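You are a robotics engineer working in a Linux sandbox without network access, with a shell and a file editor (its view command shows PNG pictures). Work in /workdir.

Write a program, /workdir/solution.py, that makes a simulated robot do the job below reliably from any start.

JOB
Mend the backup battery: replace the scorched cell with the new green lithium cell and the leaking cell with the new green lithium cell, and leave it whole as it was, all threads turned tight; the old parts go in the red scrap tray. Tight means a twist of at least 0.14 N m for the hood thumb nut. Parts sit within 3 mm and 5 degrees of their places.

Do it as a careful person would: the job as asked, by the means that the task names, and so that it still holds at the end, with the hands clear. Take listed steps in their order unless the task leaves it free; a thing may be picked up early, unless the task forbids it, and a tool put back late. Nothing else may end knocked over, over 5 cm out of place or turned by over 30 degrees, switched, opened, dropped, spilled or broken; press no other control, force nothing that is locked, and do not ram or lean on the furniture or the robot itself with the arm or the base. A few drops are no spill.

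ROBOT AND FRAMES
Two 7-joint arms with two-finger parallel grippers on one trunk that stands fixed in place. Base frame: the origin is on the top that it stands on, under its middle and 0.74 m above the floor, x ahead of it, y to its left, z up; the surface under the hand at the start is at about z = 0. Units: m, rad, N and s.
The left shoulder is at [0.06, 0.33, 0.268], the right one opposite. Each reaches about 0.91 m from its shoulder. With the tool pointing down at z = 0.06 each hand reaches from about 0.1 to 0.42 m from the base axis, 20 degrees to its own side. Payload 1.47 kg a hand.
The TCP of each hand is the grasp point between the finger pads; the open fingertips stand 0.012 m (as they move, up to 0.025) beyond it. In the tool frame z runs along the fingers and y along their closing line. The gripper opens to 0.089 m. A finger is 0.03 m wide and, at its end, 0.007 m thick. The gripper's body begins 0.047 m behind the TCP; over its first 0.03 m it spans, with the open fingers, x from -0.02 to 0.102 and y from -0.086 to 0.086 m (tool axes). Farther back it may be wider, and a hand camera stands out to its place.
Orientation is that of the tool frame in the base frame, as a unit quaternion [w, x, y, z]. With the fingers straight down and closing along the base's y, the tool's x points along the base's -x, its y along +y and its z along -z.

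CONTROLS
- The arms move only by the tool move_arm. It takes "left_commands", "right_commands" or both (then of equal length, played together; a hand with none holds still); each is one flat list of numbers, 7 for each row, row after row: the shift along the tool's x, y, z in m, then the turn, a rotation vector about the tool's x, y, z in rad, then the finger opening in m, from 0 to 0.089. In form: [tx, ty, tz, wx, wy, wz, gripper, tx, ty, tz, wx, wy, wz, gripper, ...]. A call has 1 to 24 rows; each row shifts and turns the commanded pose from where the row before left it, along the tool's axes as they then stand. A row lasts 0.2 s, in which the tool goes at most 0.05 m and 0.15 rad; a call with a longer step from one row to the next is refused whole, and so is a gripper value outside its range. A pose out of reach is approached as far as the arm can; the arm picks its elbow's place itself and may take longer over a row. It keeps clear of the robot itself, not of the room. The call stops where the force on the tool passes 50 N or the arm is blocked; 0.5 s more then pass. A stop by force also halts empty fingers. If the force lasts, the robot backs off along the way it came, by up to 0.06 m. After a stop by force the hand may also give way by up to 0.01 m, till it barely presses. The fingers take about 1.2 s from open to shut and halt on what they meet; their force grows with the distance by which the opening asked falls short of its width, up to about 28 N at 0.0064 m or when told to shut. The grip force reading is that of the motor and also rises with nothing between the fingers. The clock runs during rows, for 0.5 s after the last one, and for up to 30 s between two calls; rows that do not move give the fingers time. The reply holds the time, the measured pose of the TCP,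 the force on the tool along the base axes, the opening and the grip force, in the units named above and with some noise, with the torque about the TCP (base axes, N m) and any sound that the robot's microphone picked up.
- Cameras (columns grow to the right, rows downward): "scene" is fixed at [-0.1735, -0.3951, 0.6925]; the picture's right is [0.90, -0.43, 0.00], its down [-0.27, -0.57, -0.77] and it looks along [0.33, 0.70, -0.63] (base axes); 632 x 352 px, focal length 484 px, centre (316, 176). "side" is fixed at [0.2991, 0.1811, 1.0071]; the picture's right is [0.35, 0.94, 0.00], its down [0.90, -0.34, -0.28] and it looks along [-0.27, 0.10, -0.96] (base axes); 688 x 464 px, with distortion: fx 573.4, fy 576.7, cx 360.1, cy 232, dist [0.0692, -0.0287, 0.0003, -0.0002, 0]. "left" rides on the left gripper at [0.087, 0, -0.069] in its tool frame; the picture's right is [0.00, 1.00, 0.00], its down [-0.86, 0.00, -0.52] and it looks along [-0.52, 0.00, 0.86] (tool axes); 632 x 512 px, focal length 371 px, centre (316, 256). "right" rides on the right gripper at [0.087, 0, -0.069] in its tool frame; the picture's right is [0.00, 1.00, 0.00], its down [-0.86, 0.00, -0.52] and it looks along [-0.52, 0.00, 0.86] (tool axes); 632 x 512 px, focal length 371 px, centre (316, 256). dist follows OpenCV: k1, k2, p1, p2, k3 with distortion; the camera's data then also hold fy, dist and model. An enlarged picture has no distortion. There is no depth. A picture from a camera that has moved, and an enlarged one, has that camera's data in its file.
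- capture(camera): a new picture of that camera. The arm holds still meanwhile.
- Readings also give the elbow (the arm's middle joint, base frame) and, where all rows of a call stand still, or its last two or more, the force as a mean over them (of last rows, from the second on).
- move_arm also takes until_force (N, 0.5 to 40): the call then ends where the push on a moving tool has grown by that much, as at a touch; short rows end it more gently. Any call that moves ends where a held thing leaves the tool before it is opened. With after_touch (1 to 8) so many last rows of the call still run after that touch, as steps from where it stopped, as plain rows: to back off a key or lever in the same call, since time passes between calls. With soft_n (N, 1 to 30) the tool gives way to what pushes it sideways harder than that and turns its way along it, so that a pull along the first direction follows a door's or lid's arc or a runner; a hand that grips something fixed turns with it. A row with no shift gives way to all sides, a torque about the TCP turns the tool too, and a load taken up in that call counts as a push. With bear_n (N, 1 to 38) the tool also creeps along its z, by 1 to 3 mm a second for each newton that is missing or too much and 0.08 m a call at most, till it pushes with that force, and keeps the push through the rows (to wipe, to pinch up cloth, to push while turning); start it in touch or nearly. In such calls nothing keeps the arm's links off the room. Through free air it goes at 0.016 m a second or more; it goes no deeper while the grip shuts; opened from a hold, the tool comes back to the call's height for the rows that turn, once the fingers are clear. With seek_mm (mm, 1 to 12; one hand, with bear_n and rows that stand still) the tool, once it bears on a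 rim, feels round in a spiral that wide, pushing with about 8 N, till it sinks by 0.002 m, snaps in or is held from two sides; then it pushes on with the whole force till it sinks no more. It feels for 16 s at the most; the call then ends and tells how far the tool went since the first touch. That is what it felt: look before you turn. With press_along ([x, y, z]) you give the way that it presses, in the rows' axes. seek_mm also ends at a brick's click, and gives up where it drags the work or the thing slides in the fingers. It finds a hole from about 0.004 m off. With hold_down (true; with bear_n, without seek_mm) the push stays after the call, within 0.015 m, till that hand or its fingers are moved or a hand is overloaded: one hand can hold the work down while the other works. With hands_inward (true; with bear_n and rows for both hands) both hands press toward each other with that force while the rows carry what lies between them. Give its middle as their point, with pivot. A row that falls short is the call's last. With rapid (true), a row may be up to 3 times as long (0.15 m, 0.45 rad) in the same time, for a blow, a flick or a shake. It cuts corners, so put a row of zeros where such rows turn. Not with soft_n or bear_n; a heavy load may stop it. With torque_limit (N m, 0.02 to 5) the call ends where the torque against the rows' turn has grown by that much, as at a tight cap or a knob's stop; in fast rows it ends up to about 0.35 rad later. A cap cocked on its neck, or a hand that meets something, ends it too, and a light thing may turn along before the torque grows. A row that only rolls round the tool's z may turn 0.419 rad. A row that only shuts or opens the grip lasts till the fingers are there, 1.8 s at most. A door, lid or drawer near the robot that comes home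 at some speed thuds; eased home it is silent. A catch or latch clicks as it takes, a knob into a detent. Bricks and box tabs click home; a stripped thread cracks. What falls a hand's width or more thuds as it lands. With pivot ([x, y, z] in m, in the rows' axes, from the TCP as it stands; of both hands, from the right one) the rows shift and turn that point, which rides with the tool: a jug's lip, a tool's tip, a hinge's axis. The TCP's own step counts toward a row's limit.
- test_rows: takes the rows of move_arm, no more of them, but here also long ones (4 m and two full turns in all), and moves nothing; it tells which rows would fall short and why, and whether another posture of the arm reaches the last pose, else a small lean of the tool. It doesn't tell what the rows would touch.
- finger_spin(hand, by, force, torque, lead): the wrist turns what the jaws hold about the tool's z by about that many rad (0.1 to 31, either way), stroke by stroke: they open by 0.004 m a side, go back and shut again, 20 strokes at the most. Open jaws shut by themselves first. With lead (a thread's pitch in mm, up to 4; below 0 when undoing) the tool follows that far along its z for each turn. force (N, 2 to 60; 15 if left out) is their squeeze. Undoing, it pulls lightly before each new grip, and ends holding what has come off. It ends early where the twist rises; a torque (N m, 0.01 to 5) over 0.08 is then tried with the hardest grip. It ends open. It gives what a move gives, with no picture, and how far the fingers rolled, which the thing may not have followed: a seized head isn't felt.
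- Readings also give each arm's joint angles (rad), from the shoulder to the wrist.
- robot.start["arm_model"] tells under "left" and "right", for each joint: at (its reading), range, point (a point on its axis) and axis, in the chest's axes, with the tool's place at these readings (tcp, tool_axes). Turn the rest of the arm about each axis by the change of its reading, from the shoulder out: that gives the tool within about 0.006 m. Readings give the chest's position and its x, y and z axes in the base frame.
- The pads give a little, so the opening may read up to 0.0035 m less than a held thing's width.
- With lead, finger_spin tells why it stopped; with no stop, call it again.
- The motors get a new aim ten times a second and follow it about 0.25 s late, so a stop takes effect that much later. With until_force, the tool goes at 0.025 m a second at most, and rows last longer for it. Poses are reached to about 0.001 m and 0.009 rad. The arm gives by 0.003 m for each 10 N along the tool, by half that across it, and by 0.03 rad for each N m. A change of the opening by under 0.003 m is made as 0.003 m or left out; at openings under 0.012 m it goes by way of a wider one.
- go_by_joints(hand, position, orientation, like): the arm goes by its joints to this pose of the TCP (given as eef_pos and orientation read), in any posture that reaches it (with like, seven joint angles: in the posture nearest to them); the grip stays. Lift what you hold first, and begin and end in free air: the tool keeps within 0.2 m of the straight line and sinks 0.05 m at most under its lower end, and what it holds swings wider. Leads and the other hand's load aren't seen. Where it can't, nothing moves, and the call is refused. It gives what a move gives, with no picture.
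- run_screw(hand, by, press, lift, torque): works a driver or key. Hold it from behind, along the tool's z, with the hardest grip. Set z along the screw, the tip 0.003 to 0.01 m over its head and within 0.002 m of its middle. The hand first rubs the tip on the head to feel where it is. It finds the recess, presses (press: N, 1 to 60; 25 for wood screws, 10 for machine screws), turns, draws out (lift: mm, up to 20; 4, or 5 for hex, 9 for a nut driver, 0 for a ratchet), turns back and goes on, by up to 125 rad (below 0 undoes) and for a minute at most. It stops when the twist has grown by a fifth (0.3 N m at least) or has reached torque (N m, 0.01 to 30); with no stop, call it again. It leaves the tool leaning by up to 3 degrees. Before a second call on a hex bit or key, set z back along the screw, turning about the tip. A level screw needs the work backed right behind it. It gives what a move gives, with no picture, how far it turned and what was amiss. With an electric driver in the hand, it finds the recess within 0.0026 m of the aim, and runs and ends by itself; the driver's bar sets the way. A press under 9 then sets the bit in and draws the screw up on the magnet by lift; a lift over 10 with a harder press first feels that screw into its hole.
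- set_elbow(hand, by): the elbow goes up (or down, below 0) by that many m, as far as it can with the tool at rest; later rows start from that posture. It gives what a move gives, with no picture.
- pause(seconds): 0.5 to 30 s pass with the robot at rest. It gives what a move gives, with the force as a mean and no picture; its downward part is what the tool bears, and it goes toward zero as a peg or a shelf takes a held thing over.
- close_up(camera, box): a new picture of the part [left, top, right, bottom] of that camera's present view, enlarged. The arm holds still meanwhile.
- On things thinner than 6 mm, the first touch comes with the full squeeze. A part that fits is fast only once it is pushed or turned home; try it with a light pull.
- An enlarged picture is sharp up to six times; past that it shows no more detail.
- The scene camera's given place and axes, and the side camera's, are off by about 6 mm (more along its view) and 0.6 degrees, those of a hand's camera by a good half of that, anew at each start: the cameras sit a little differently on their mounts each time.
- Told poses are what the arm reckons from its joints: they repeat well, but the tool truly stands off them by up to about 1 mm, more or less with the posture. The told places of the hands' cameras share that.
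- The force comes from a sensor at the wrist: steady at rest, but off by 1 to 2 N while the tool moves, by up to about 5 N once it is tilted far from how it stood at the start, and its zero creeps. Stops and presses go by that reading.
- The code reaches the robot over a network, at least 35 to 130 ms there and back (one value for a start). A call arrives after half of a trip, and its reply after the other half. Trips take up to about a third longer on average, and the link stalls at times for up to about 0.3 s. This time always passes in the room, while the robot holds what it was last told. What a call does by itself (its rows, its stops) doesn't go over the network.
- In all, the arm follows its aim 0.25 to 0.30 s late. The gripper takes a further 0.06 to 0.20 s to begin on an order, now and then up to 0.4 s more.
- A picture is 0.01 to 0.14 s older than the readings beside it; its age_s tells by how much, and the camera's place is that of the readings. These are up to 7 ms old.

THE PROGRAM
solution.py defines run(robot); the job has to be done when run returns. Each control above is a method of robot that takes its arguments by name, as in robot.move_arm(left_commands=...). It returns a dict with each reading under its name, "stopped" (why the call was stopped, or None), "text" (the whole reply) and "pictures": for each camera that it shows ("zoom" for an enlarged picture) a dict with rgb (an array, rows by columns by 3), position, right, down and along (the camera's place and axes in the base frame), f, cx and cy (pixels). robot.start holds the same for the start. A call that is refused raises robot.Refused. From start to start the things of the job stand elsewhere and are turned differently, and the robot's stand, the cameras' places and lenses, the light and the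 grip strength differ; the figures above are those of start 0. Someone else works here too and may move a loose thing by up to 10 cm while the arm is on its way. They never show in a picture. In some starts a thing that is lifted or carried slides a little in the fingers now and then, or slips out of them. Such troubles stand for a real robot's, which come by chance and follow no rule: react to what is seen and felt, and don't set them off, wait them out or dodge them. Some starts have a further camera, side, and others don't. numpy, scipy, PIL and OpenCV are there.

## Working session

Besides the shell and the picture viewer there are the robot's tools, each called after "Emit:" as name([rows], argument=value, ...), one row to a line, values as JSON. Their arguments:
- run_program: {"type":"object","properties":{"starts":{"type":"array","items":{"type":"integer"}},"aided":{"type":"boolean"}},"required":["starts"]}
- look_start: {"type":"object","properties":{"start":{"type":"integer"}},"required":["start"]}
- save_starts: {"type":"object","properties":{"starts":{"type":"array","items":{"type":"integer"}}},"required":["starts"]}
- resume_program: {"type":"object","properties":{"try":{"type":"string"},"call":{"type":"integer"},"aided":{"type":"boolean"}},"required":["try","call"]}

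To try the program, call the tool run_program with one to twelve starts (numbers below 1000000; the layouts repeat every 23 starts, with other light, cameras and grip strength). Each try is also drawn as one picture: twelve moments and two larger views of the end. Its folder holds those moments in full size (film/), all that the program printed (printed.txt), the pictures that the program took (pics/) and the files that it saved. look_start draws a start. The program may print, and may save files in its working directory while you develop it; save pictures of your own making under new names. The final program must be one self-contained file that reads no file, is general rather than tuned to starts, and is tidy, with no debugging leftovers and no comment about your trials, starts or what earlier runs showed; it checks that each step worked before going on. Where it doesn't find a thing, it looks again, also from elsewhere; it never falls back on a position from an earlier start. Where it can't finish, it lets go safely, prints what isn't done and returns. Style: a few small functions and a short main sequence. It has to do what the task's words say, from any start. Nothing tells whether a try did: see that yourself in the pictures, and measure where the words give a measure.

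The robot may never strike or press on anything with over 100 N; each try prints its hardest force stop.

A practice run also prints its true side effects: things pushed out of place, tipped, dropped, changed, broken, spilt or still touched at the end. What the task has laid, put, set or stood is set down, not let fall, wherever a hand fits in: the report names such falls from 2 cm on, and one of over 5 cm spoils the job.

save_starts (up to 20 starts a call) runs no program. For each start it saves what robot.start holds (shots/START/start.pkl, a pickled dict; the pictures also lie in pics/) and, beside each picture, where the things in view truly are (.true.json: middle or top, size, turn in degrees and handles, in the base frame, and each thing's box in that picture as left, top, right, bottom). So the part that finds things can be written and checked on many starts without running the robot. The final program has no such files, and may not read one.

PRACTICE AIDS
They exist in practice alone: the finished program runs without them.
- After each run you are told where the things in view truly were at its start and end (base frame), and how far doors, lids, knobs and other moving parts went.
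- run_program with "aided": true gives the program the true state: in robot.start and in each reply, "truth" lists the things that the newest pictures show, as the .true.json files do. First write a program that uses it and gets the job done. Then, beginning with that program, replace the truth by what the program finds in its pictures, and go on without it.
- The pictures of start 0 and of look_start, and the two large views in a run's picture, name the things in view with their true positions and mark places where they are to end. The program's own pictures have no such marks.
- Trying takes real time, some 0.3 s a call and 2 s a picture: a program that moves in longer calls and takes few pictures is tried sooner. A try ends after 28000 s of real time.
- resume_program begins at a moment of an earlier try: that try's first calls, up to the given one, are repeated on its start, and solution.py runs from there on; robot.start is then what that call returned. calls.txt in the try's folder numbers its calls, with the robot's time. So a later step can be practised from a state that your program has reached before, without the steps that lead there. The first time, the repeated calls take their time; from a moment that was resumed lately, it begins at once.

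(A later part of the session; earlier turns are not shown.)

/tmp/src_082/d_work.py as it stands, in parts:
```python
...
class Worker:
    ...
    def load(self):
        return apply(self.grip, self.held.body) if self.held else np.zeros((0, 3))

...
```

Emit:
run_program(starts=[230,232,234,236,238,240,242,244,246,248,250,252])

```text
start 230: the program ran to its end; ended at 1281 s after 1129 calls; force stops 0; side effects: none; picture: runs/083_start230/film.png
truly, at the start (base frame, m): backup battery base middle [0.161, 0.168, 0.054], turned -100.0 degrees; green lithium cell middle [0.169, 0.213, 0.043], turned -100.0 degrees; green lithium cell middle [0.207, 0.379, 0.033], turned 14.0 degrees; green lithium cell middle [0.131, 0.492, 0.033], turned -34.0 degrees; red contact board middle [0.161, 0.168, 0.083], turned -100.0 degrees; grey battery hood middle [0.161, 0.168, 0.082], turned -100.0 degrees; hood thumb nut middle [0.174, 0.241, 0.1], turned -100.0 degrees; hood thumb nut middle [0.148, 0.095, 0.1], turned -100.0 degrees; leaking cell middle [0.153, 0.124, 0.043], turned -100.0 degrees; red scrap tray top [0.232, -0.02, 0.004], turned 86.0 degrees; battery leaflet middle [0.428, 0.209, 0.133], turned -91.0 degrees; red scrap tray middle [0.232, -0.02, 0.014], turned -94.0 degrees; teal t-shirt middle [0.479, -0.183, 0.035], its own corners (two of the hem, then the upper outer ends) [[0.56, -0.187, 0.002], [0.484, -0.206, 0.001], [0.463, -0.084, 0.001], [0.54, -0.256, 0.003]], the middle of its top edge [0.387, -0.13, 0.002], 17% lying open; new cell holder middle [0.225, 0.473, 0.01], turned -83.0 degrees; orange key switch middle [0.191, 0.969, 0.017], turned -90.0 degrees; white key switch middle [0.149, 0.969, 0.017], turned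 -90.0 degrees
truly, at the end (base frame, m): backup battery base middle [0.161, 0.167, 0.054], turned -100.0 degrees; green lithium cell middle [0.168, 0.211, 0.043], turned -100.0 degrees; green lithium cell middle [0.163, 0.182, 0.043], turned -106.0 degrees; red contact board middle [0.161, 0.167, 0.083], turned -100.0 degrees; grey battery hood middle [0.161, 0.167, 0.082], turned -100.0 degrees; hood thumb nut middle [0.173, 0.24, 0.1], turned 95.0 degrees; hood thumb nut middle [0.148, 0.094, 0.1], turned 27.0 degrees; scorched cell middle [0.233, -0.001, 0.037], turned -90.0 degrees; leaking cell middle [0.257, -0.022, 0.037], turned -60.0 degrees; red scrap tray top [0.232, -0.02, 0.004], turned 86.0 degrees; folded teal t-shirt middle [0.293, -0.411, 0.031], turned -89.0 degrees; folded teal t-shirt middle [0.301, -0.406, 0.01], turned -91.0 degrees; six pole terminal middle [0.188, 0.302, 0.011], turned -92.0 degrees; battery leaflet middle [0.428, 0.209, 0.133], turned -91.0 degrees; red scrap tray middle [0.232, -0.02, 0.014], turned -94.0 degrees; relay box middle [0.228, -0.198, 0.013], turned -90.0 degrees
The battery is mended.

start 232: the program ran to its end; ended at 1507 s after 1151 calls; force stops 0; side effects: none; picture: runs/083_start232/film.png
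truly, at the start (base frame, m): backup battery base middle [0.13, 0.164, 0.054], turned -124.0 degrees; green lithium cell middle [0.156, 0.201, 0.043], turned -124.0 degrees; green lithium cell middle [0.235, 0.429, 0.033], turned 74.0 degrees; green lithium cell middle [0.122, 0.152, 0.043], turned -124.0 degrees; green lithium cell middle [0.25, 0.497, 0.033], turned 134.0 degrees; red contact board middle [0.13, 0.164, 0.083], turned -124.0 degrees; grey battery hood middle [0.13, 0.164, 0.082], turned -124.0 degrees; hood thumb nut middle [0.172, 0.225, 0.1], turned -124.0 degrees; hood thumb nut middle [0.089, 0.103, 0.1], turned -124.0 degrees; scorched cell middle [0.139, 0.176, 0.043], turned -124.0 degrees; leaking cell middle [0.105, 0.127, 0.043], turned -124.0 degrees; red scrap tray top [0.193, -0.03, 0.004], turned 100.0 degrees; battery leaflet middle [0.429, 0.158, 0.133], turned -97.0 degrees; blue cloth middle [0.43, 0.525, 0.022], its own corners [[0.35, 0.565, 0.009], [0.375, 0.535, 0.001], [0.477, 0.426, 0.001], [0.423, 0.607, 0.006]], 21% lying open; red scrap tray middle [0.193, -0.03, 0.014], turned -80.0 degrees; teal t-shirt middle [0.479, -0.183, 0.035], its own corners (two of the hem, then the upper outer ends) [[0.56, -0.187, 0.002], [0.484, -0.206, 0.001], [0.463, -0.084, 0.001], [0.54, -0.256, 0.003]], the middle of its top edge [0.387, -0.13, 0.002], 17% lying open
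truly, at the end (base frame, m): backup battery base middle [0.13, 0.163, 0.054], turned -124.0 degrees; green lithium cell middle [0.156, 0.2, 0.043], turned -124.0 degrees; green lithium cell middle [0.139, 0.176, 0.043], turned 102.0 degrees; green lithium cell middle [0.122, 0.151, 0.043], turned -124.0 degrees; green lithium cell middle [0.105, 0.126, 0.043], turned -47.0 degrees; red contact board middle [0.131, 0.163, 0.083], turned -124.0 degrees; grey battery hood middle [0.131, 0.163, 0.082], turned -124.0 degrees; hood thumb nut middle [0.172, 0.224, 0.1], turned 147.0 degrees; hood thumb nut middle [0.089, 0.102, 0.1], turned -49.0 degrees; scorched cell middle [0.19, -0.011, 0.037], turned 91.0 degrees; leaking cell middle [0.197, -0.05, 0.037], turned -90.0 degrees; red scrap tray top [0.193, -0.03, 0.004], turned 100.0 degrees; folded teal t-shirt middle [0.293, -0.411, 0.031], turned -89.0 degrees; folded teal t-shirt middle [0.301, -0.406, 0.01], turned -91.0 degrees; six pole terminal middle [0.188, 0.302, 0.011], turned -92.0 degrees; battery leaflet middle [0.429, 0.158, 0.133], turned -97.0 degrees
mount nut: the nut is not between the fingers
mount nut: the nut has left the fingers
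The battery is mended.

start 234: the program ran to its end; ended at 1219 s after 1164 calls; force stops 0; side effects: none; picture: runs/083_start234/film.png
truly, at the start (base frame, m): backup battery base middle [0.302, 0.164, 0.054], turned -113.0 degrees; green lithium cell middle [0.179, 0.318, 0.039], turned -107.0 degrees; green lithium cell middle [0.235, 0.285, 0.033], turned -89.0 degrees; red contact board middle [0.302, 0.164, 0.083], turned -113.0 degrees; grey battery hood middle [0.302, 0.164, 0.082], turned -113.0 degrees; hood thumb nut middle [0.33, 0.232, 0.1], turned -113.0 degrees; hood thumb nut middle [0.273, 0.096, 0.1], turned -113.0 degrees; red scrap tray top [0.217, -0.063, 0.004], turned 12.0 degrees; battery leaflet middle [0.504, 0.09, 0.133], turned -88.0 degrees; blue cloth middle [0.43, 0.425, 0.022], its own corners [[0.35, 0.465, 0.009], [0.375, 0.435, 0.001], [0.477, 0.326, 0.001], [0.423, 0.507, 0.006]], 21% lying open; red scrap tray middle [0.217, -0.063, 0.014], turned -168.0 degrees; six pole terminal middle [0.188, 0.202, 0.011], turned -92.0 degrees; new cell holder middle [0.172, 0.295, 0.01], turned -107.0 degrees
truly, at the end (base frame, m): backup battery base middle [0.303, 0.164, 0.054], turned -113.0 degrees; green lithium cell middle [0.285, 0.123, 0.043], turned 165.0 degrees; green lithium cell middle [0.297, 0.15, 0.043], turned -113.0 degrees; green lithium cell middle [0.309, 0.178, 0.043], turned 178.0 degrees; red contact board middle [0.303, 0.164, 0.083], turned -113.0 degrees; grey battery hood middle [0.303, 0.164, 0.082], turned -113.0 degrees; hood thumb nut middle [0.332, 0.232, 0.1], turned 171.0 degrees; hood thumb nut middle [0.274, 0.096, 0.1], turned 23.0 degrees; scorched cell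 middle [0.213, -0.039, 0.037], turned -90.0 degrees; red scrap tray top [0.217, -0.063, 0.004], turned 12.0 degrees; battery leaflet middle [0.504, 0.09, 0.133], turned -88.0 degrees; folded teal t-shirt middle [0.293, -0.511, 0.031], turned -89.0 degrees; six pole terminal middle [0.188, 0.202, 0.011], turned -92.0 degrees; folded teal t-shirt middle [0.302, -0.506, 0.01], turned -91.0 degrees; relay box middle [0.228, -0.298, 0.013], turned -90.0 degrees; teal t-shirt middle [0.479, -0.283, 0.035], its own corners (two of the hem, then the upper outer ends) [[0.56, -0.287, 0.002], [0.484, -0.306, 0.001], [0.463, -0.184, 0.001], [0.54, -0.356, 0.003]], the middle of its top edge [0.387, -0.23, 0.002], 17% lying open
The battery is mended.

start 236: the program ran to its end; ended at 1298 s after 1000 calls; force stops 0; side effects: none; picture: runs/083_start236/film.png
truly, at the start (base frame, m): backup battery base middle [0.259, 0.248, 0.054], turned -92.0 degrees; green lithium cell middle [0.261, 0.293, 0.043], turned -92.0 degrees; green lithium cell middle [0.119, 0.514, 0.009], turned 68.0 degrees; green lithium cell middle [0.259, 0.233, 0.043], turned -92.0 degrees; green lithium cell middle [0.227, 0.385, 0.033], turned -119.0 degrees; red contact board middle [0.259, 0.248, 0.083], turned -92.0 degrees; grey battery hood middle [0.259, 0.248, 0.082], turned -92.0 degrees; hood thumb nut middle [0.262, 0.322, 0.1], turned -92.0 degrees; hood thumb nut middle [0.257, 0.174, 0.1], turned -92.0 degrees; scorched cell middle [0.26, 0.263, 0.043], turned -92.0 degrees; red scrap tray top [0.25, 0.061, 0.004], turned -102.0 degrees; battery leaflet middle [0.482, 0.2, 0.133], turned -96.0 degrees; blue cloth middle [0.43, 0.525, 0.022], its own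 corners [[0.35, 0.565, 0.009], [0.375, 0.535, 0.001], [0.477, 0.426, 0.001], [0.423, 0.607, 0.006]], 21% lying open; teal t-shirt middle [0.479, -0.183, 0.035], its own corners (two of the hem, then the upper outer ends) [[0.56, -0.187, 0.002], [0.484, -0.206, 0.001], [0.463, -0.084, 0.001], [0.54, -0.256, 0.003]], the middle of its top edge [0.387, -0.13, 0.002], 17% lying open; red scrap tray middle [0.25, 0.061, 0.014], turned 78.0 degrees; new cell holder middle [0.169, 0.439, 0.01], turned -107.0 degrees
truly, at the end (base frame, m): backup battery base middle [0.259, 0.248, 0.054], turned -93.0 degrees; green lithium cell middle [0.262, 0.293, 0.043], turned -93.0 degrees; green lithium cell middle [0.26, 0.263, 0.043], turned -48.0 degrees; green lithium cell middle [0.258, 0.233, 0.043], turned -93.0 degrees; green lithium cell middle [0.256, 0.203, 0.043], turned 130.0 degrees; red contact board middle [0.259, 0.248, 0.083], turned -94.0 degrees; grey battery hood middle [0.259, 0.248, 0.082], turned -93.0 degrees; hood thumb nut middle [0.263, 0.322, 0.1], turned 47.0 degrees; hood thumb nut middle [0.255, 0.174, 0.1], turned 52.0 degrees; scorched cell middle [0.226, 0.065, 0.037], turned -90.0 degrees; leaking cell middle [0.246, 0.041, 0.037], turned -60.0 degrees; red scrap tray top [0.25, 0.061, 0.004], turned -102.0 degrees; six pole terminal middle [0.188, 0.302, 0.011], turned -92.0 degrees; folded teal t-shirt middle [0.293, -0.411, 0.031], turned -89.0 degrees; folded teal t-shirt middle [0.301, -0.406, 0.01], turned -91.0 degrees; new cell holder middle [0.169, 0.439, 0.01], turned -107.0 degrees
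The battery is mended.

start 238: the program ran to its end; ended at 1273 s after 1217 calls; force stops 0; side effects: none; picture: runs/083_start238/film.png
truly, at the start (base frame, m): backup battery base middle [0.286, 0.42, 0.054], turned -79.0 degrees; green lithium cell middle [0.277, 0.464, 0.043], turned -79.0 degrees; green lithium cell middle [0.153, 0.492, 0.033], turned 146.0 degrees; green lithium cell middle [0.289, 0.405, 0.043], turned -79.0 degrees; green lithium cell middle [0.181, 0.372, 0.039], turned -134.0 degrees; red contact board middle [0.286, 0.42, 0.083], turned -79.0 degrees; grey battery hood middle [0.286, 0.42, 0.082], turned -79.0 degrees; hood thumb nut middle [0.272, 0.493, 0.1], turned -79.0 degrees; hood thumb nut middle [0.301, 0.347, 0.1], turned -79.0 degrees; scorched cell middle [0.283, 0.435, 0.043], turned -79.0 degrees; leaking cell middle [0.295, 0.376, 0.043], turned -79.0 degrees; red scrap tray top [0.188, 0.007, 0.004], turned 88.0 degrees; battery leaflet middle [0.474, 0.155, 0.133], turned -85.0 degrees; teal t-shirt middle [0.479, -0.183, 0.035], its own corners (two of the hem, then the upper outer ends) [[0.56, -0.187, 0.002], [0.484, -0.206, 0.001], [0.463, -0.084, 0.001], [0.54, -0.256, 0.003]], the middle of its top edge [0.387, -0.13, 0.002], 17% lying open; white key switch middle [0.149, 0.969, 0.017], turned -90.0 degrees; orange key switch middle [0.191, 0.969, 0.017], turned -90.0 degrees
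truly, at the end (base frame, m): backup battery base middle [0.285, 0.42, 0.054], turned -78.0 degrees; green lithium cell middle [0.276, 0.464, 0.043], turned -78.0 degrees; green lithium cell middle [0.294, 0.376, 0.043], turned 3.0 degrees; green lithium cell middle [0.288, 0.406, 0.043], turned -78.0 degrees; green lithium cell middle [0.282, 0.435, 0.043], turned -125.0 degrees; red contact board middle [0.285, 0.421, 0.083], turned -78.0 degrees; grey battery hood middle [0.285, 0.421, 0.082], turned -78.0 degrees; hood thumb nut middle [0.27, 0.493, 0.1], turned 86.0 degrees; hood thumb nut middle [0.3, 0.348, 0.1], turned 71.0 degrees; red scrap tray top [0.188, 0.007, 0.004], turned 88.0 degrees; folded teal t-shirt middle [0.293, -0.411, 0.031], turned -89.0 degrees; battery leaflet middle [0.474, 0.155, 0.133], turned -85.0 degrees; folded teal t-shirt middle [0.301, -0.406, 0.01], turned -91.0 degrees; six pole terminal middle [0.188, 0.302, 0.011], turned -92.0 degrees; blue cloth middle [0.43, 0.525, 0.022], its own corners [[0.35, 0.565, 0.009], [0.375, 0.535, 0.001], [0.477, 0.426, 0.001], [0.423, 0.607, 0.006]], 21% lying open; new cell holder middle [0.181, 0.419, 0.01], turned -89.0 degrees
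The battery is mended.

start 240: the program ran to its end; ended at 1365 s after 1302 calls; force stops 0; side effects: none; picture: runs/083_start240/film.png
truly, at the start (base frame, m): backup battery base middle [0.278, 0.198, 0.054], turned -88.0 degrees; green lithium cell middle [0.276, 0.243, 0.043], turned -88.0 degrees; green lithium cell middle [0.232, 0.414, 0.033], turned 15.0 degrees; green lithium cell middle [0.279, 0.183, 0.043], turned -88.0 degrees; green lithium cell middle [0.183, 0.368, 0.033], turned 21.0 degrees; red contact board middle [0.278, 0.198, 0.083], turned -88.0 degrees; grey battery hood middle [0.278, 0.198, 0.082], turned -88.0 degrees; hood thumb nut middle [0.275, 0.272, 0.1], turned -88.0 degrees; hood thumb nut middle [0.281, 0.124, 0.1], turned -88.0 degrees; scorched cell middle [0.277, 0.213, 0.043], turned -88.0 degrees; leaking cell middle [0.28, 0.153, 0.043], turned -88.0 degrees; red scrap tray top [0.197, 0.024, 0.004], turned 101.0 degrees; blue cloth middle [0.43, 0.525, 0.022], its own corners [[0.35, 0.565, 0.009], [0.375, 0.535, 0.001], [0.477, 0.426, 0.001], [0.423, 0.607, 0.006]], 21% lying open; battery leaflet middle [0.491, 0.161, 0.133], turned -98.0 degrees; teal t-shirt middle [0.479, -0.183, 0.035], its own corners (two of the hem, then the upper outer ends) [[0.56, -0.187, 0.002], [0.484, -0.206, 0.001], [0.463, -0.084, 0.001], [0.54, -0.256, 0.003]], the middle of its top edge [0.387, -0.13, 0.002], 17% lying open; red scrap tray middle [0.197, 0.024, 0.014], turned -79.0 degrees
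truly, at the end (base frame, m): backup battery base middle [0.278, 0.2, 0.054], turned -88.0 degrees; green lithium cell middle [0.277, 0.245, 0.043], turned -88.0 degrees; green lithium cell middle [0.28, 0.155, 0.043], turned -106.0 degrees; green lithium cell middle [0.279, 0.185, 0.043], turned -88.0 degrees; green lithium cell middle [0.278, 0.215, 0.043], turned -75.0 degrees; red contact board middle [0.279, 0.2, 0.083], turned -88.0 degrees; grey battery hood middle [0.279, 0.2, 0.082], turned -88.0 degrees; hood thumb nut middle [0.276, 0.274, 0.1], turned 57.0 degrees; hood thumb nut middle [0.28, 0.126, 0.1], turned 28.0 degrees; scorched cell middle [0.194, 0.044, 0.037], turned -90.0 degrees; leaking cell middle [0.223, 0.029, 0.037], turned -30.0 degrees; red scrap tray top [0.197, 0.024, 0.004], turned 101.0 degrees; folded teal t-shirt middle [0.293, -0.411, 0.031], turned -89.0 degrees; relay box middle [0.228, -0.198, 0.013], turned -90.0 degrees; folded teal t-shirt middle [0.301, -0.406, 0.01], turned -91.0 degrees; red scrap tray middle [0.197, 0.024, 0.014], turned -79.0 degrees
mount board: the board is not between the fingers
The battery is mended.

start 242: the program ran to its end; ended at 1109 s after 916 calls; force stops 0; side effects: none; picture: runs/083_start242/film.png
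truly, at the start (base frame, m): backup battery base middle [0.271, 0.179, 0.054], turned -110.0 degrees; green lithium cell middle [0.287, 0.221, 0.043], turned -110.0 degrees; green lithium cell middle [0.158, 0.46, 0.039], turned 12.0 degrees; green lithium cell middle [0.266, 0.165, 0.043], turned -110.0 degrees; green lithium cell middle [0.237, 0.467, 0.033], turned -37.0 degrees; red contact board middle [0.271, 0.179, 0.083], turned -110.0 degrees; grey battery hood middle [0.271, 0.179, 0.082], turned -110.0 degrees; hood thumb nut middle [0.297, 0.249, 0.1], turned -110.0 degrees; hood thumb nut middle [0.246, 0.11, 0.1], turned -110.0 degrees; scorched cell middle [0.277, 0.193, 0.043], turned -110.0 degrees; leaking cell middle [0.256, 0.137, 0.043], turned -110.0 degrees; red scrap tray top [0.224, -0.002, 0.004], turned 82.0 degrees; battery leaflet middle [0.51, 0.18, 0.133], turned -90.0 degrees; red scrap tray middle [0.224, -0.002, 0.014], turned -98.0 degrees; teal t-shirt middle [0.479, -0.183, 0.035], its own corners (two of the hem, then the upper outer ends) [[0.56, -0.187, 0.002], [0.484, -0.206, 0.001], [0.463, -0.084, 0.001], [0.54, -0.256, 0.003]], the middle of its top edge [0.387, -0.13, 0.002], 17% lying open; blue cloth middle [0.43, 0.525, 0.022], its own corners [[0.35, 0.565, 0.009], [0.375, 0.535, 0.001], [0.477, 0.426, 0.001], [0.423, 0.607, 0.006]], 21% lying open
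truly, at the end (base frame, m): backup battery base middle [0.271, 0.18, 0.054], turned -111.0 degrees; green lithium cell middle [0.286, 0.222, 0.043], turned -111.0 degrees; green lithium cell middle [0.255, 0.138, 0.043], turned -156.0 degrees; green lithium cell middle [0.265, 0.166, 0.043], turned -111.0 degrees; green lithium cell middle [0.276, 0.194, 0.043], turned 178.0 degrees; red contact board middle [0.271, 0.18, 0.083], turned -111.0 degrees; grey battery hood middle [0.271, 0.18, 0.082], turned -111.0 degrees; hood thumb nut middle [0.297, 0.25, 0.1], turned 29.0 degrees; hood thumb nut middle [0.244, 0.111, 0.1], turned -26.0 degrees; scorched cell middle [0.226, 0.017, 0.037], turned -90.0 degrees; leaking cell middle [0.248, -0.006, 0.037], turned -60.0 degrees; red scrap tray top [0.224, -0.002, 0.004], turned 82.0 degrees; folded teal t-shirt middle [0.293, -0.411, 0.031], turned -89.0 degrees; six pole terminal middle [0.188, 0.302, 0.011], turned -92.0 degrees; folded teal t-shirt middle [0.301, -0.406, 0.01], turned -91.0 degrees; battery leaflet middle [0.51, 0.18, 0.133], turned -90.0 degrees
The battery is mended.

start 244: the program ran to its end; ended at 1282 s after 1251 calls; force stops 0; side effects: none; picture: runs/083_start244/film.png
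truly, at the start (base frame, m): backup battery base middle [0.222, 0.178, 0.054], turned -64.0 degrees; green lithium cell middle [0.153, 0.415, 0.039], turned 163.0 degrees; green lithium cell middle [0.238, 0.422, 0.033], turned -40.0 degrees; grey battery hood middle [0.222, 0.178, 0.082], turned -64.0 degrees; hood thumb nut middle [0.189, 0.245, 0.1], turned -64.0 degrees; hood thumb nut middle [0.255, 0.112, 0.1], turned -64.0 degrees; red scrap tray top [0.21, -0.031, 0.004], turned 68.0 degrees; blue cloth middle [0.431, 0.525, 0.022], its own corners [[0.35, 0.564, 0.009], [0.375, 0.534, 0.001], [0.477, 0.426, 0.001], [0.423, 0.607, 0.006]], 21% lying open; battery leaflet middle [0.467, 0.191, 0.133], turned -90.0 degrees; red scrap tray middle [0.21, -0.031, 0.014], turned -112.0 degrees; new cell holder middle [0.177, 0.408, 0.01], turned -85.0 degrees; teal t-shirt middle [0.479, -0.183, 0.035], its own corners (two of the hem, then the upper outer ends) [[0.56, -0.188, 0.002], [0.484, -0.206, 0.001], [0.463, -0.085, 0.001], [0.54, -0.256, 0.003]], the middle of its top edge [0.387, -0.131, 0.002], 17% lying open; six pole terminal middle [0.188, 0.302, 0.011], turned -92.0 degrees; relay box middle [0.228, -0.198, 0.013], turned -90.0 degrees
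truly, at the end (base frame, m): backup battery base middle [0.222, 0.178, 0.054], turned -64.0 degrees; green lithium cell middle [0.242, 0.137, 0.043], turned 70.0 degrees; green lithium cell middle [0.215, 0.191, 0.043], turned -134.0 degrees; grey battery hood middle [0.223, 0.177, 0.082], turned -64.0 degrees; hood thumb nut middle [0.19, 0.244, 0.1], turned 82.0 degrees; hood thumb nut middle [0.255, 0.111, 0.1], turned 67.0 degrees; scorched cell middle [0.187, -0.023, 0.037], turned -90.0 degrees; leaking cell middle [0.203, -0.051, 0.037], turned -90.0 degrees; red scrap tray top [0.21, -0.031, 0.004], turned 68.0 degrees; folded teal t-shirt middle [0.293, -0.411, 0.031], turned -89.0 degrees; battery leaflet middle [0.467, 0.191, 0.133], turned -90.0 degrees; folded teal t-shirt middle [0.301, -0.406, 0.01], turned -91.0 degrees; six pole terminal middle [0.188, 0.302, 0.011], turned -92.0 degrees; red scrap tray middle [0.21, -0.031, 0.014], turned -112.0 degrees; new cell holder middle [0.177, 0.408, 0.01], turned -85.0 degrees; relay box middle [0.228, -0.198, 0.013], turned -90.0 degrees
The battery is mended.

start 246: the program ran to its end; ended at 1281 s after 1044 calls; force stops 0; side effects: none; picture: runs/083_start246/film.png
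truly, at the start (base frame, m): backup battery base middle [0.301, 0.161, 0.054], turned -86.0 degrees; green lithium cell middle [0.298, 0.206, 0.043], turned -86.0 degrees; green lithium cell middle [0.171, 0.361, 0.039], turned -110.0 degrees; green lithium cell middle [0.302, 0.146, 0.043], turned -86.0 degrees; green lithium cell middle [0.243, 0.435, 0.009], turned 115.0 degrees; red contact board middle [0.301, 0.161, 0.083], turned -86.0 degrees; grey battery hood middle [0.301, 0.161, 0.082], turned -86.0 degrees; hood thumb nut middle [0.296, 0.235, 0.1], turned -86.0 degrees; hood thumb nut middle [0.305, 0.087, 0.1], turned -86.0 degrees; scorched cell middle [0.3, 0.176, 0.043], turned -86.0 degrees; leaking cell middle [0.304, 0.116, 0.043], turned -86.0 degrees; red scrap tray top [0.161, 0.002, 0.004], turned 7.0 degrees; battery leaflet middle [0.521, 0.102, 0.133], turned -89.0 degrees; blue cloth middle [0.431, 0.475, 0.022], its own corners [[0.35, 0.514, 0.009], [0.375, 0.484, 0.001], [0.477, 0.376, 0.001], [0.423, 0.557, 0.006]], 21% lying open; teal t-shirt middle [0.479, -0.233, 0.035], its own corners (two of the hem, then the upper outer ends) [[0.56, -0.238, 0.002], [0.484, -0.256, 0.001], [0.463, -0.135, 0.001], [0.54, -0.306, 0.003]], the middle of its top edge [0.387, -0.181, 0.002], 17% lying open; new cell holder middle [0.181, 0.402, 0.01], turned -64.0 degrees
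truly, at the end (base frame, m): backup battery base middle [0.3, 0.162, 0.054], turned -87.0 degrees; green lithium cell middle [0.297, 0.207, 0.043], turned -87.0 degrees; green lithium cell middle [0.299, 0.177, 0.043], turned 154.0 degrees; green lithium cell middle [0.301, 0.147, 0.043], turned -87.0 degrees; green lithium cell middle [0.303, 0.117, 0.043], turned -86.0 degrees; red contact board middle [0.3, 0.162, 0.083], turned -87.0 degrees; grey battery hood middle [0.3, 0.162, 0.082], turned -87.0 degrees; hood thumb nut middle [0.296, 0.236, 0.1], turned 53.0 degrees; hood thumb nut middle [0.304, 0.088, 0.1], turned 14.0 degrees; scorched cell middle [0.158, 0.025, 0.037], turned -90.0 degrees; leaking cell middle [0.179, 0.005, 0.037], turned -60.0 degrees; red scrap tray top [0.161, 0.002, 0.004], turned 7.0 degrees; folded teal t-shirt middle [0.293, -0.461, 0.031], turned -89.0 degrees; six pole terminal middle [0.188, 0.252, 0.011], turned -92.0 degrees; folded teal t-shirt middle [0.301, -0.456, 0.01], turned -91.0 degrees; new cell holder middle [0.181, 0.402, 0.01], turned -64.0 degrees
The battery is mended.

start 248: the program ran to its end; ended at 1396 s after 1106 calls; force stops 0; side effects: none; picture: runs/083_start248/film.png
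truly, at the start (base frame, m): backup battery base middle [0.111, 0.163, 0.054], turned -114.0 degrees; green lithium cell middle [0.111, 0.462, 0.009], turned 85.0 degrees; green lithium cell middle [0.236, 0.473, 0.033], turned 112.0 degrees; red contact board middle [0.111, 0.163, 0.083], turned -114.0 degrees; grey battery hood middle [0.111, 0.163, 0.082], turned -114.0 degrees; hood thumb nut middle [0.141, 0.231, 0.1], turned -114.0 degrees; hood thumb nut middle [0.081, 0.095, 0.1], turned -114.0 degrees; leaking cell middle [0.092, 0.122, 0.043], turned -114.0 degrees; red scrap tray top [0.203, -0.029, 0.004], turned 87.0 degrees; blue cloth middle [0.43, 0.525, 0.022], its own corners [[0.35, 0.565, 0.009], [0.375, 0.535, 0.001], [0.477, 0.426, 0.001], [0.423, 0.607, 0.006]], 21% lying open; battery leaflet middle [0.464, 0.165, 0.133], turned -94.0 degrees; red scrap tray middle [0.203, -0.029, 0.014], turned -93.0 degrees; new cell holder middle [0.183, 0.42, 0.01], turned -95.0 degrees; teal t-shirt middle [0.479, -0.183, 0.035], its own corners (two of the hem, then the upper outer ends) [[0.56, -0.187, 0.002], [0.484, -0.206, 0.001], [0.463, -0.084, 0.001], [0.54, -0.256, 0.003]], the middle of its top edge [0.387, -0.13, 0.002], 17% lying open; relay box middle [0.228, -0.198, 0.013], turned -90.0 degrees
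truly, at the end (base frame, m): backup battery base middle [0.111, 0.162, 0.054], turned -114.0 degrees; green lithium cell middle [0.117, 0.176, 0.043], turned -85.0 degrees; green lithium cell middle [0.093, 0.121, 0.043], turned -36.0 degrees; red contact board middle [0.111, 0.162, 0.083], turned -114.0 degrees; grey battery hood middle [0.112, 0.162, 0.082], turned -114.0 degrees; hood thumb nut middle [0.141, 0.23, 0.1], turned 28.0 degrees; hood thumb nut middle [0.081, 0.094, 0.1], turned 27.0 degrees; scorched cell middle [0.204, -0.009, 0.037], turned -90.0 degrees; leaking cell middle [0.199, -0.049, 0.037], turned -90.0 degrees; red scrap tray top [0.203, -0.029, 0.004], turned 87.0 degrees; folded teal t-shirt middle [0.293, -0.411, 0.031], turned -89.0 degrees; folded teal t-shirt middle [0.301, -0.406, 0.01], turned -91.0 degrees; red scrap tray middle [0.203, -0.029, 0.014], turned -93.0 degrees; purple gel jar middle [0.048, -0.098, 0.023], turned -11.0 degrees; new cell holder middle [0.183, 0.42, 0.01], turned -95.0 degrees; battery leaflet middle [0.464, 0.165, 0.133], turned -94.0 degrees
The battery is mended.

start 250: the program ran to its end; ended at 1304 s after 1056 calls; force stops 0; side effects: none; picture: runs/083_start250/film.png
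truly, at the start (base frame, m): backup battery base middle [0.143, 0.078, 0.054], turned -75.0 degrees; green lithium cell middle [0.131, 0.121, 0.043], turned -75.0 degrees; green lithium cell middle [0.237, 0.385, 0.033], turned -30.0 degrees; green lithium cell middle [0.147, 0.063, 0.043], turned -75.0 degrees; green lithium cell middle [0.161, 0.286, 0.039], turned -3.0 degrees; red contact board middle [0.143, 0.078, 0.083], turned -75.0 degrees; grey battery hood middle [0.143, 0.078, 0.082], turned -75.0 degrees; hood thumb nut middle [0.124, 0.149, 0.1], turned -75.0 degrees; hood thumb nut middle [0.162, 0.006, 0.1], turned -75.0 degrees; scorched cell middle [0.139, 0.092, 0.043], turned -75.0 degrees; leaking cell middle [0.154, 0.034, 0.043], turned -75.0 degrees; red scrap tray top [0.173, -0.113, 0.004], turned 77.0 degrees; battery leaflet middle [0.449, 0.075, 0.133], turned -95.0 degrees; blue cloth middle [0.43, 0.425, 0.022], its own corners [[0.35, 0.465, 0.009], [0.375, 0.435, 0.001], [0.477, 0.326, 0.001], [0.423, 0.507, 0.006]], 21% lying open; new cell holder middle [0.174, 0.337, 0.01], turned -78.0 degrees; teal t-shirt middle [0.479, -0.283, 0.035], its own corners (two of the hem, then the upper outer ends) [[0.56, -0.287, 0.002], [0.484, -0.306, 0.001], [0.463, -0.184, 0.001], [0.54, -0.356, 0.003]], the middle of its top edge [0.387, -0.23, 0.002], 17% lying open
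truly, at the end (base frame, m): backup battery base middle [0.138, 0.081, 0.054], turned -75.0 degrees; green lithium cell middle [0.127, 0.124, 0.043], turned -75.0 degrees; green lithium cell middle [0.15, 0.037, 0.043], turned -117.0 degrees; green lithium cell middle [0.142, 0.066, 0.043], turned -75.0 degrees; red contact board middle [0.139, 0.081, 0.083], turned -75.0 degrees; grey battery hood middle [0.138, 0.081, 0.082], turned -75.0 degrees; hood thumb nut middle [0.119, 0.152, 0.1], turned 43.0 degrees; hood thumb nut middle [0.157, 0.009, 0.1], turned 44.0 degrees; scorched cell middle [0.177, -0.094, 0.037], turned -90.0 degrees; leaking cell middle [0.196, -0.118, 0.037], turned -60.0 degrees; red scrap tray top [0.173, -0.113, 0.004], turned 77.0 degrees; folded teal t-shirt middle [0.293, -0.511, 0.031], turned -89.0 degrees; red scrap tray middle [0.173, -0.113, 0.014], turned -103.0 degrees; folded teal t-shirt middle [0.302, -0.506, 0.01], turned -91.0 degrees; battery leaflet middle [0.449, 0.075, 0.133], turned -95.0 degrees; relay box middle [0.228, -0.298, 0.013], turned -90.0 degrees
take off board: the board has left the fingers
The battery is mended.

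start 252: the program ran to its end; ended at 1867 s after 1516 calls; force stops 0; side effects: none; picture: runs/083_start252/film.png
truly, at the start (base frame, m): backup battery base middle [0.278, 0.083, 0.054], turned -82.0 degrees; green lithium cell middle [0.272, 0.128, 0.043], turned -82.0 degrees; green lithium cell middle [0.13, 0.259, 0.009], turned -84.0 degrees; green lithium cell middle [0.28, 0.068, 0.043], turned -82.0 degrees; green lithium cell middle [0.261, 0.347, 0.009], turned -91.0 degrees; grey battery hood middle [0.278, 0.083, 0.082], turned -82.0 degrees; hood thumb nut middle [0.268, 0.157, 0.1], turned -82.0 degrees; hood thumb nut middle [0.288, 0.01, 0.1], turned -82.0 degrees; scorched cell middle [0.276, 0.098, 0.043], turned -82.0 degrees; leaking cell middle [0.284, 0.039, 0.043], turned -82.0 degrees; red scrap tray top [0.135, -0.054, 0.004], turned -16.0 degrees; battery leaflet middle [0.448, 0.048, 0.133], turned -90.0 degrees; blue cloth middle [0.431, 0.425, 0.022], its own corners [[0.35, 0.464, 0.009], [0.375, 0.434, 0.001], [0.477, 0.326, 0.001], [0.423, 0.507, 0.006]], 21% lying open; teal t-shirt middle [0.479, -0.283, 0.035], its own corners (two of the hem, then the upper outer ends) [[0.56, -0.288, 0.002], [0.484, -0.306, 0.001], [0.463, -0.185, 0.001], [0.54, -0.356, 0.003]], the middle of its top edge [0.387, -0.231, 0.002], 17% lying open; new cell holder middle [0.198, 0.304, 0.01], turned -91.0 degrees; red scrap tray middle [0.135, -0.054, 0.014], turned 164.0 degrees
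truly, at the end (base frame, m): backup battery base middle [0.279, 0.083, 0.054], turned -83.0 degrees; green lithium cell middle [0.273, 0.127, 0.043], turned -83.0 degrees; green lithium cell middle [0.284, 0.038, 0.043], turned -68.0 degrees; green lithium cell middle [0.281, 0.068, 0.043], turned -83.0 degrees; green lithium cell middle [0.277, 0.097, 0.043], turned 43.0 degrees; red contact board middle [0.279, 0.083, 0.083], turned -83.0 degrees; grey battery hood middle [0.279, 0.083, 0.082], turned -83.0 degrees; hood thumb nut middle [0.27, 0.156, 0.1], turned -22.0 degrees; hood thumb nut middle [0.288, 0.009, 0.1], turned 115.0 degrees; scorched cell middle [0.14, -0.029, 0.037], turned -90.0 degrees; leaking cell middle [0.151, -0.056, 0.037], turned -60.0 degrees; red scrap tray top [0.135, -0.054, 0.004], turned -16.0 degrees; folded teal t-shirt middle [0.293, -0.511, 0.031], turned -89.0 degrees; battery leaflet middle [0.448, 0.048, 0.133], turned -90.0 degrees; red scrap tray middle [0.135, -0.054, 0.014], turned 164.0 degrees; folded teal t-shirt middle [0.301, -0.506, 0.01], turned -91.0 degrees
take off board: the board has left the fingers
mount new cell: the new cell has left the fingers
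mount nut: the nut is not where it should be
mount nut: the nut has left the fingers
The battery is mended.
```

```bash
cd /workdir; cat > /tmp/chk.py <<'E'
import glob,json,sys,numpy as np,cv2
# usage: RUN:x,y,z:minz ... -> the last pictures that show that point well
tiles=[]
for arg in sys.argv[1:]:
    run,pt,mode=arg.split(':'); pt=np.array([float(v) for v in pt.split(',')])
    js=sorted((int(j.split('/')[-1].split('_')[0]),j) for j in glob.glob('runs/%s/pics/*left.json'%run))
    good=[]
    for n,j in js:
        d=json.load(open(j)); r=pt-np.array(d['position']); z=r@d['along']
        u,v=d['cx']+d['f']*(r@d['right'])/z,d['cy']+d['f']*(r@d['down'])/z
        if z>0 and 70<u<562 and 50<v<300 and z<0.36: good.append((n,j,u,v,z))
    pick=good[-1:]+good[-4:-3] if mode=='last' else [good[int(len(good)*f)] for f in map(float,mode.split(','))]
    for n,j,u,v,z in pick:
        im=cv2.imread(j[:-4]+'png'); h=int(min(250,371*0.09/z)); im=cv2.copyMakeBorder(im,h,h,h,h,0)[int(v):int(v)+2*h,int(u):int(u)+2*h]
        im=cv2.resize(im,(300,300)); cv2.putText(im,'%s %d'%(run[-3:],n),(3,16),0,0.55,(0,255,255),1); tiles.append(im)
while len(tiles)%5: tiles.append(tiles[0]*0)
cv2.imwrite('/tmp/m.png',np.vstack([np.hstack(tiles[i:i+5]) for i in range(0,len(tiles),5)]))
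E
python3 /tmp/chk.py 083_start234:0.217,-0.063,0.03:last 083_start238:0.188,0.007,0.03:last 083_start230:0.161,0.168,0.05:0.45,0.52,0.6,0.68,0.76 083_start244:0.222,0.178,0.05:0.55,0.62,0.7,0.78,0.9 083_start250:0.14,0.08,0.05:0.55,0.62,0.7,0.78,0.9
```

```text
(no output)
```

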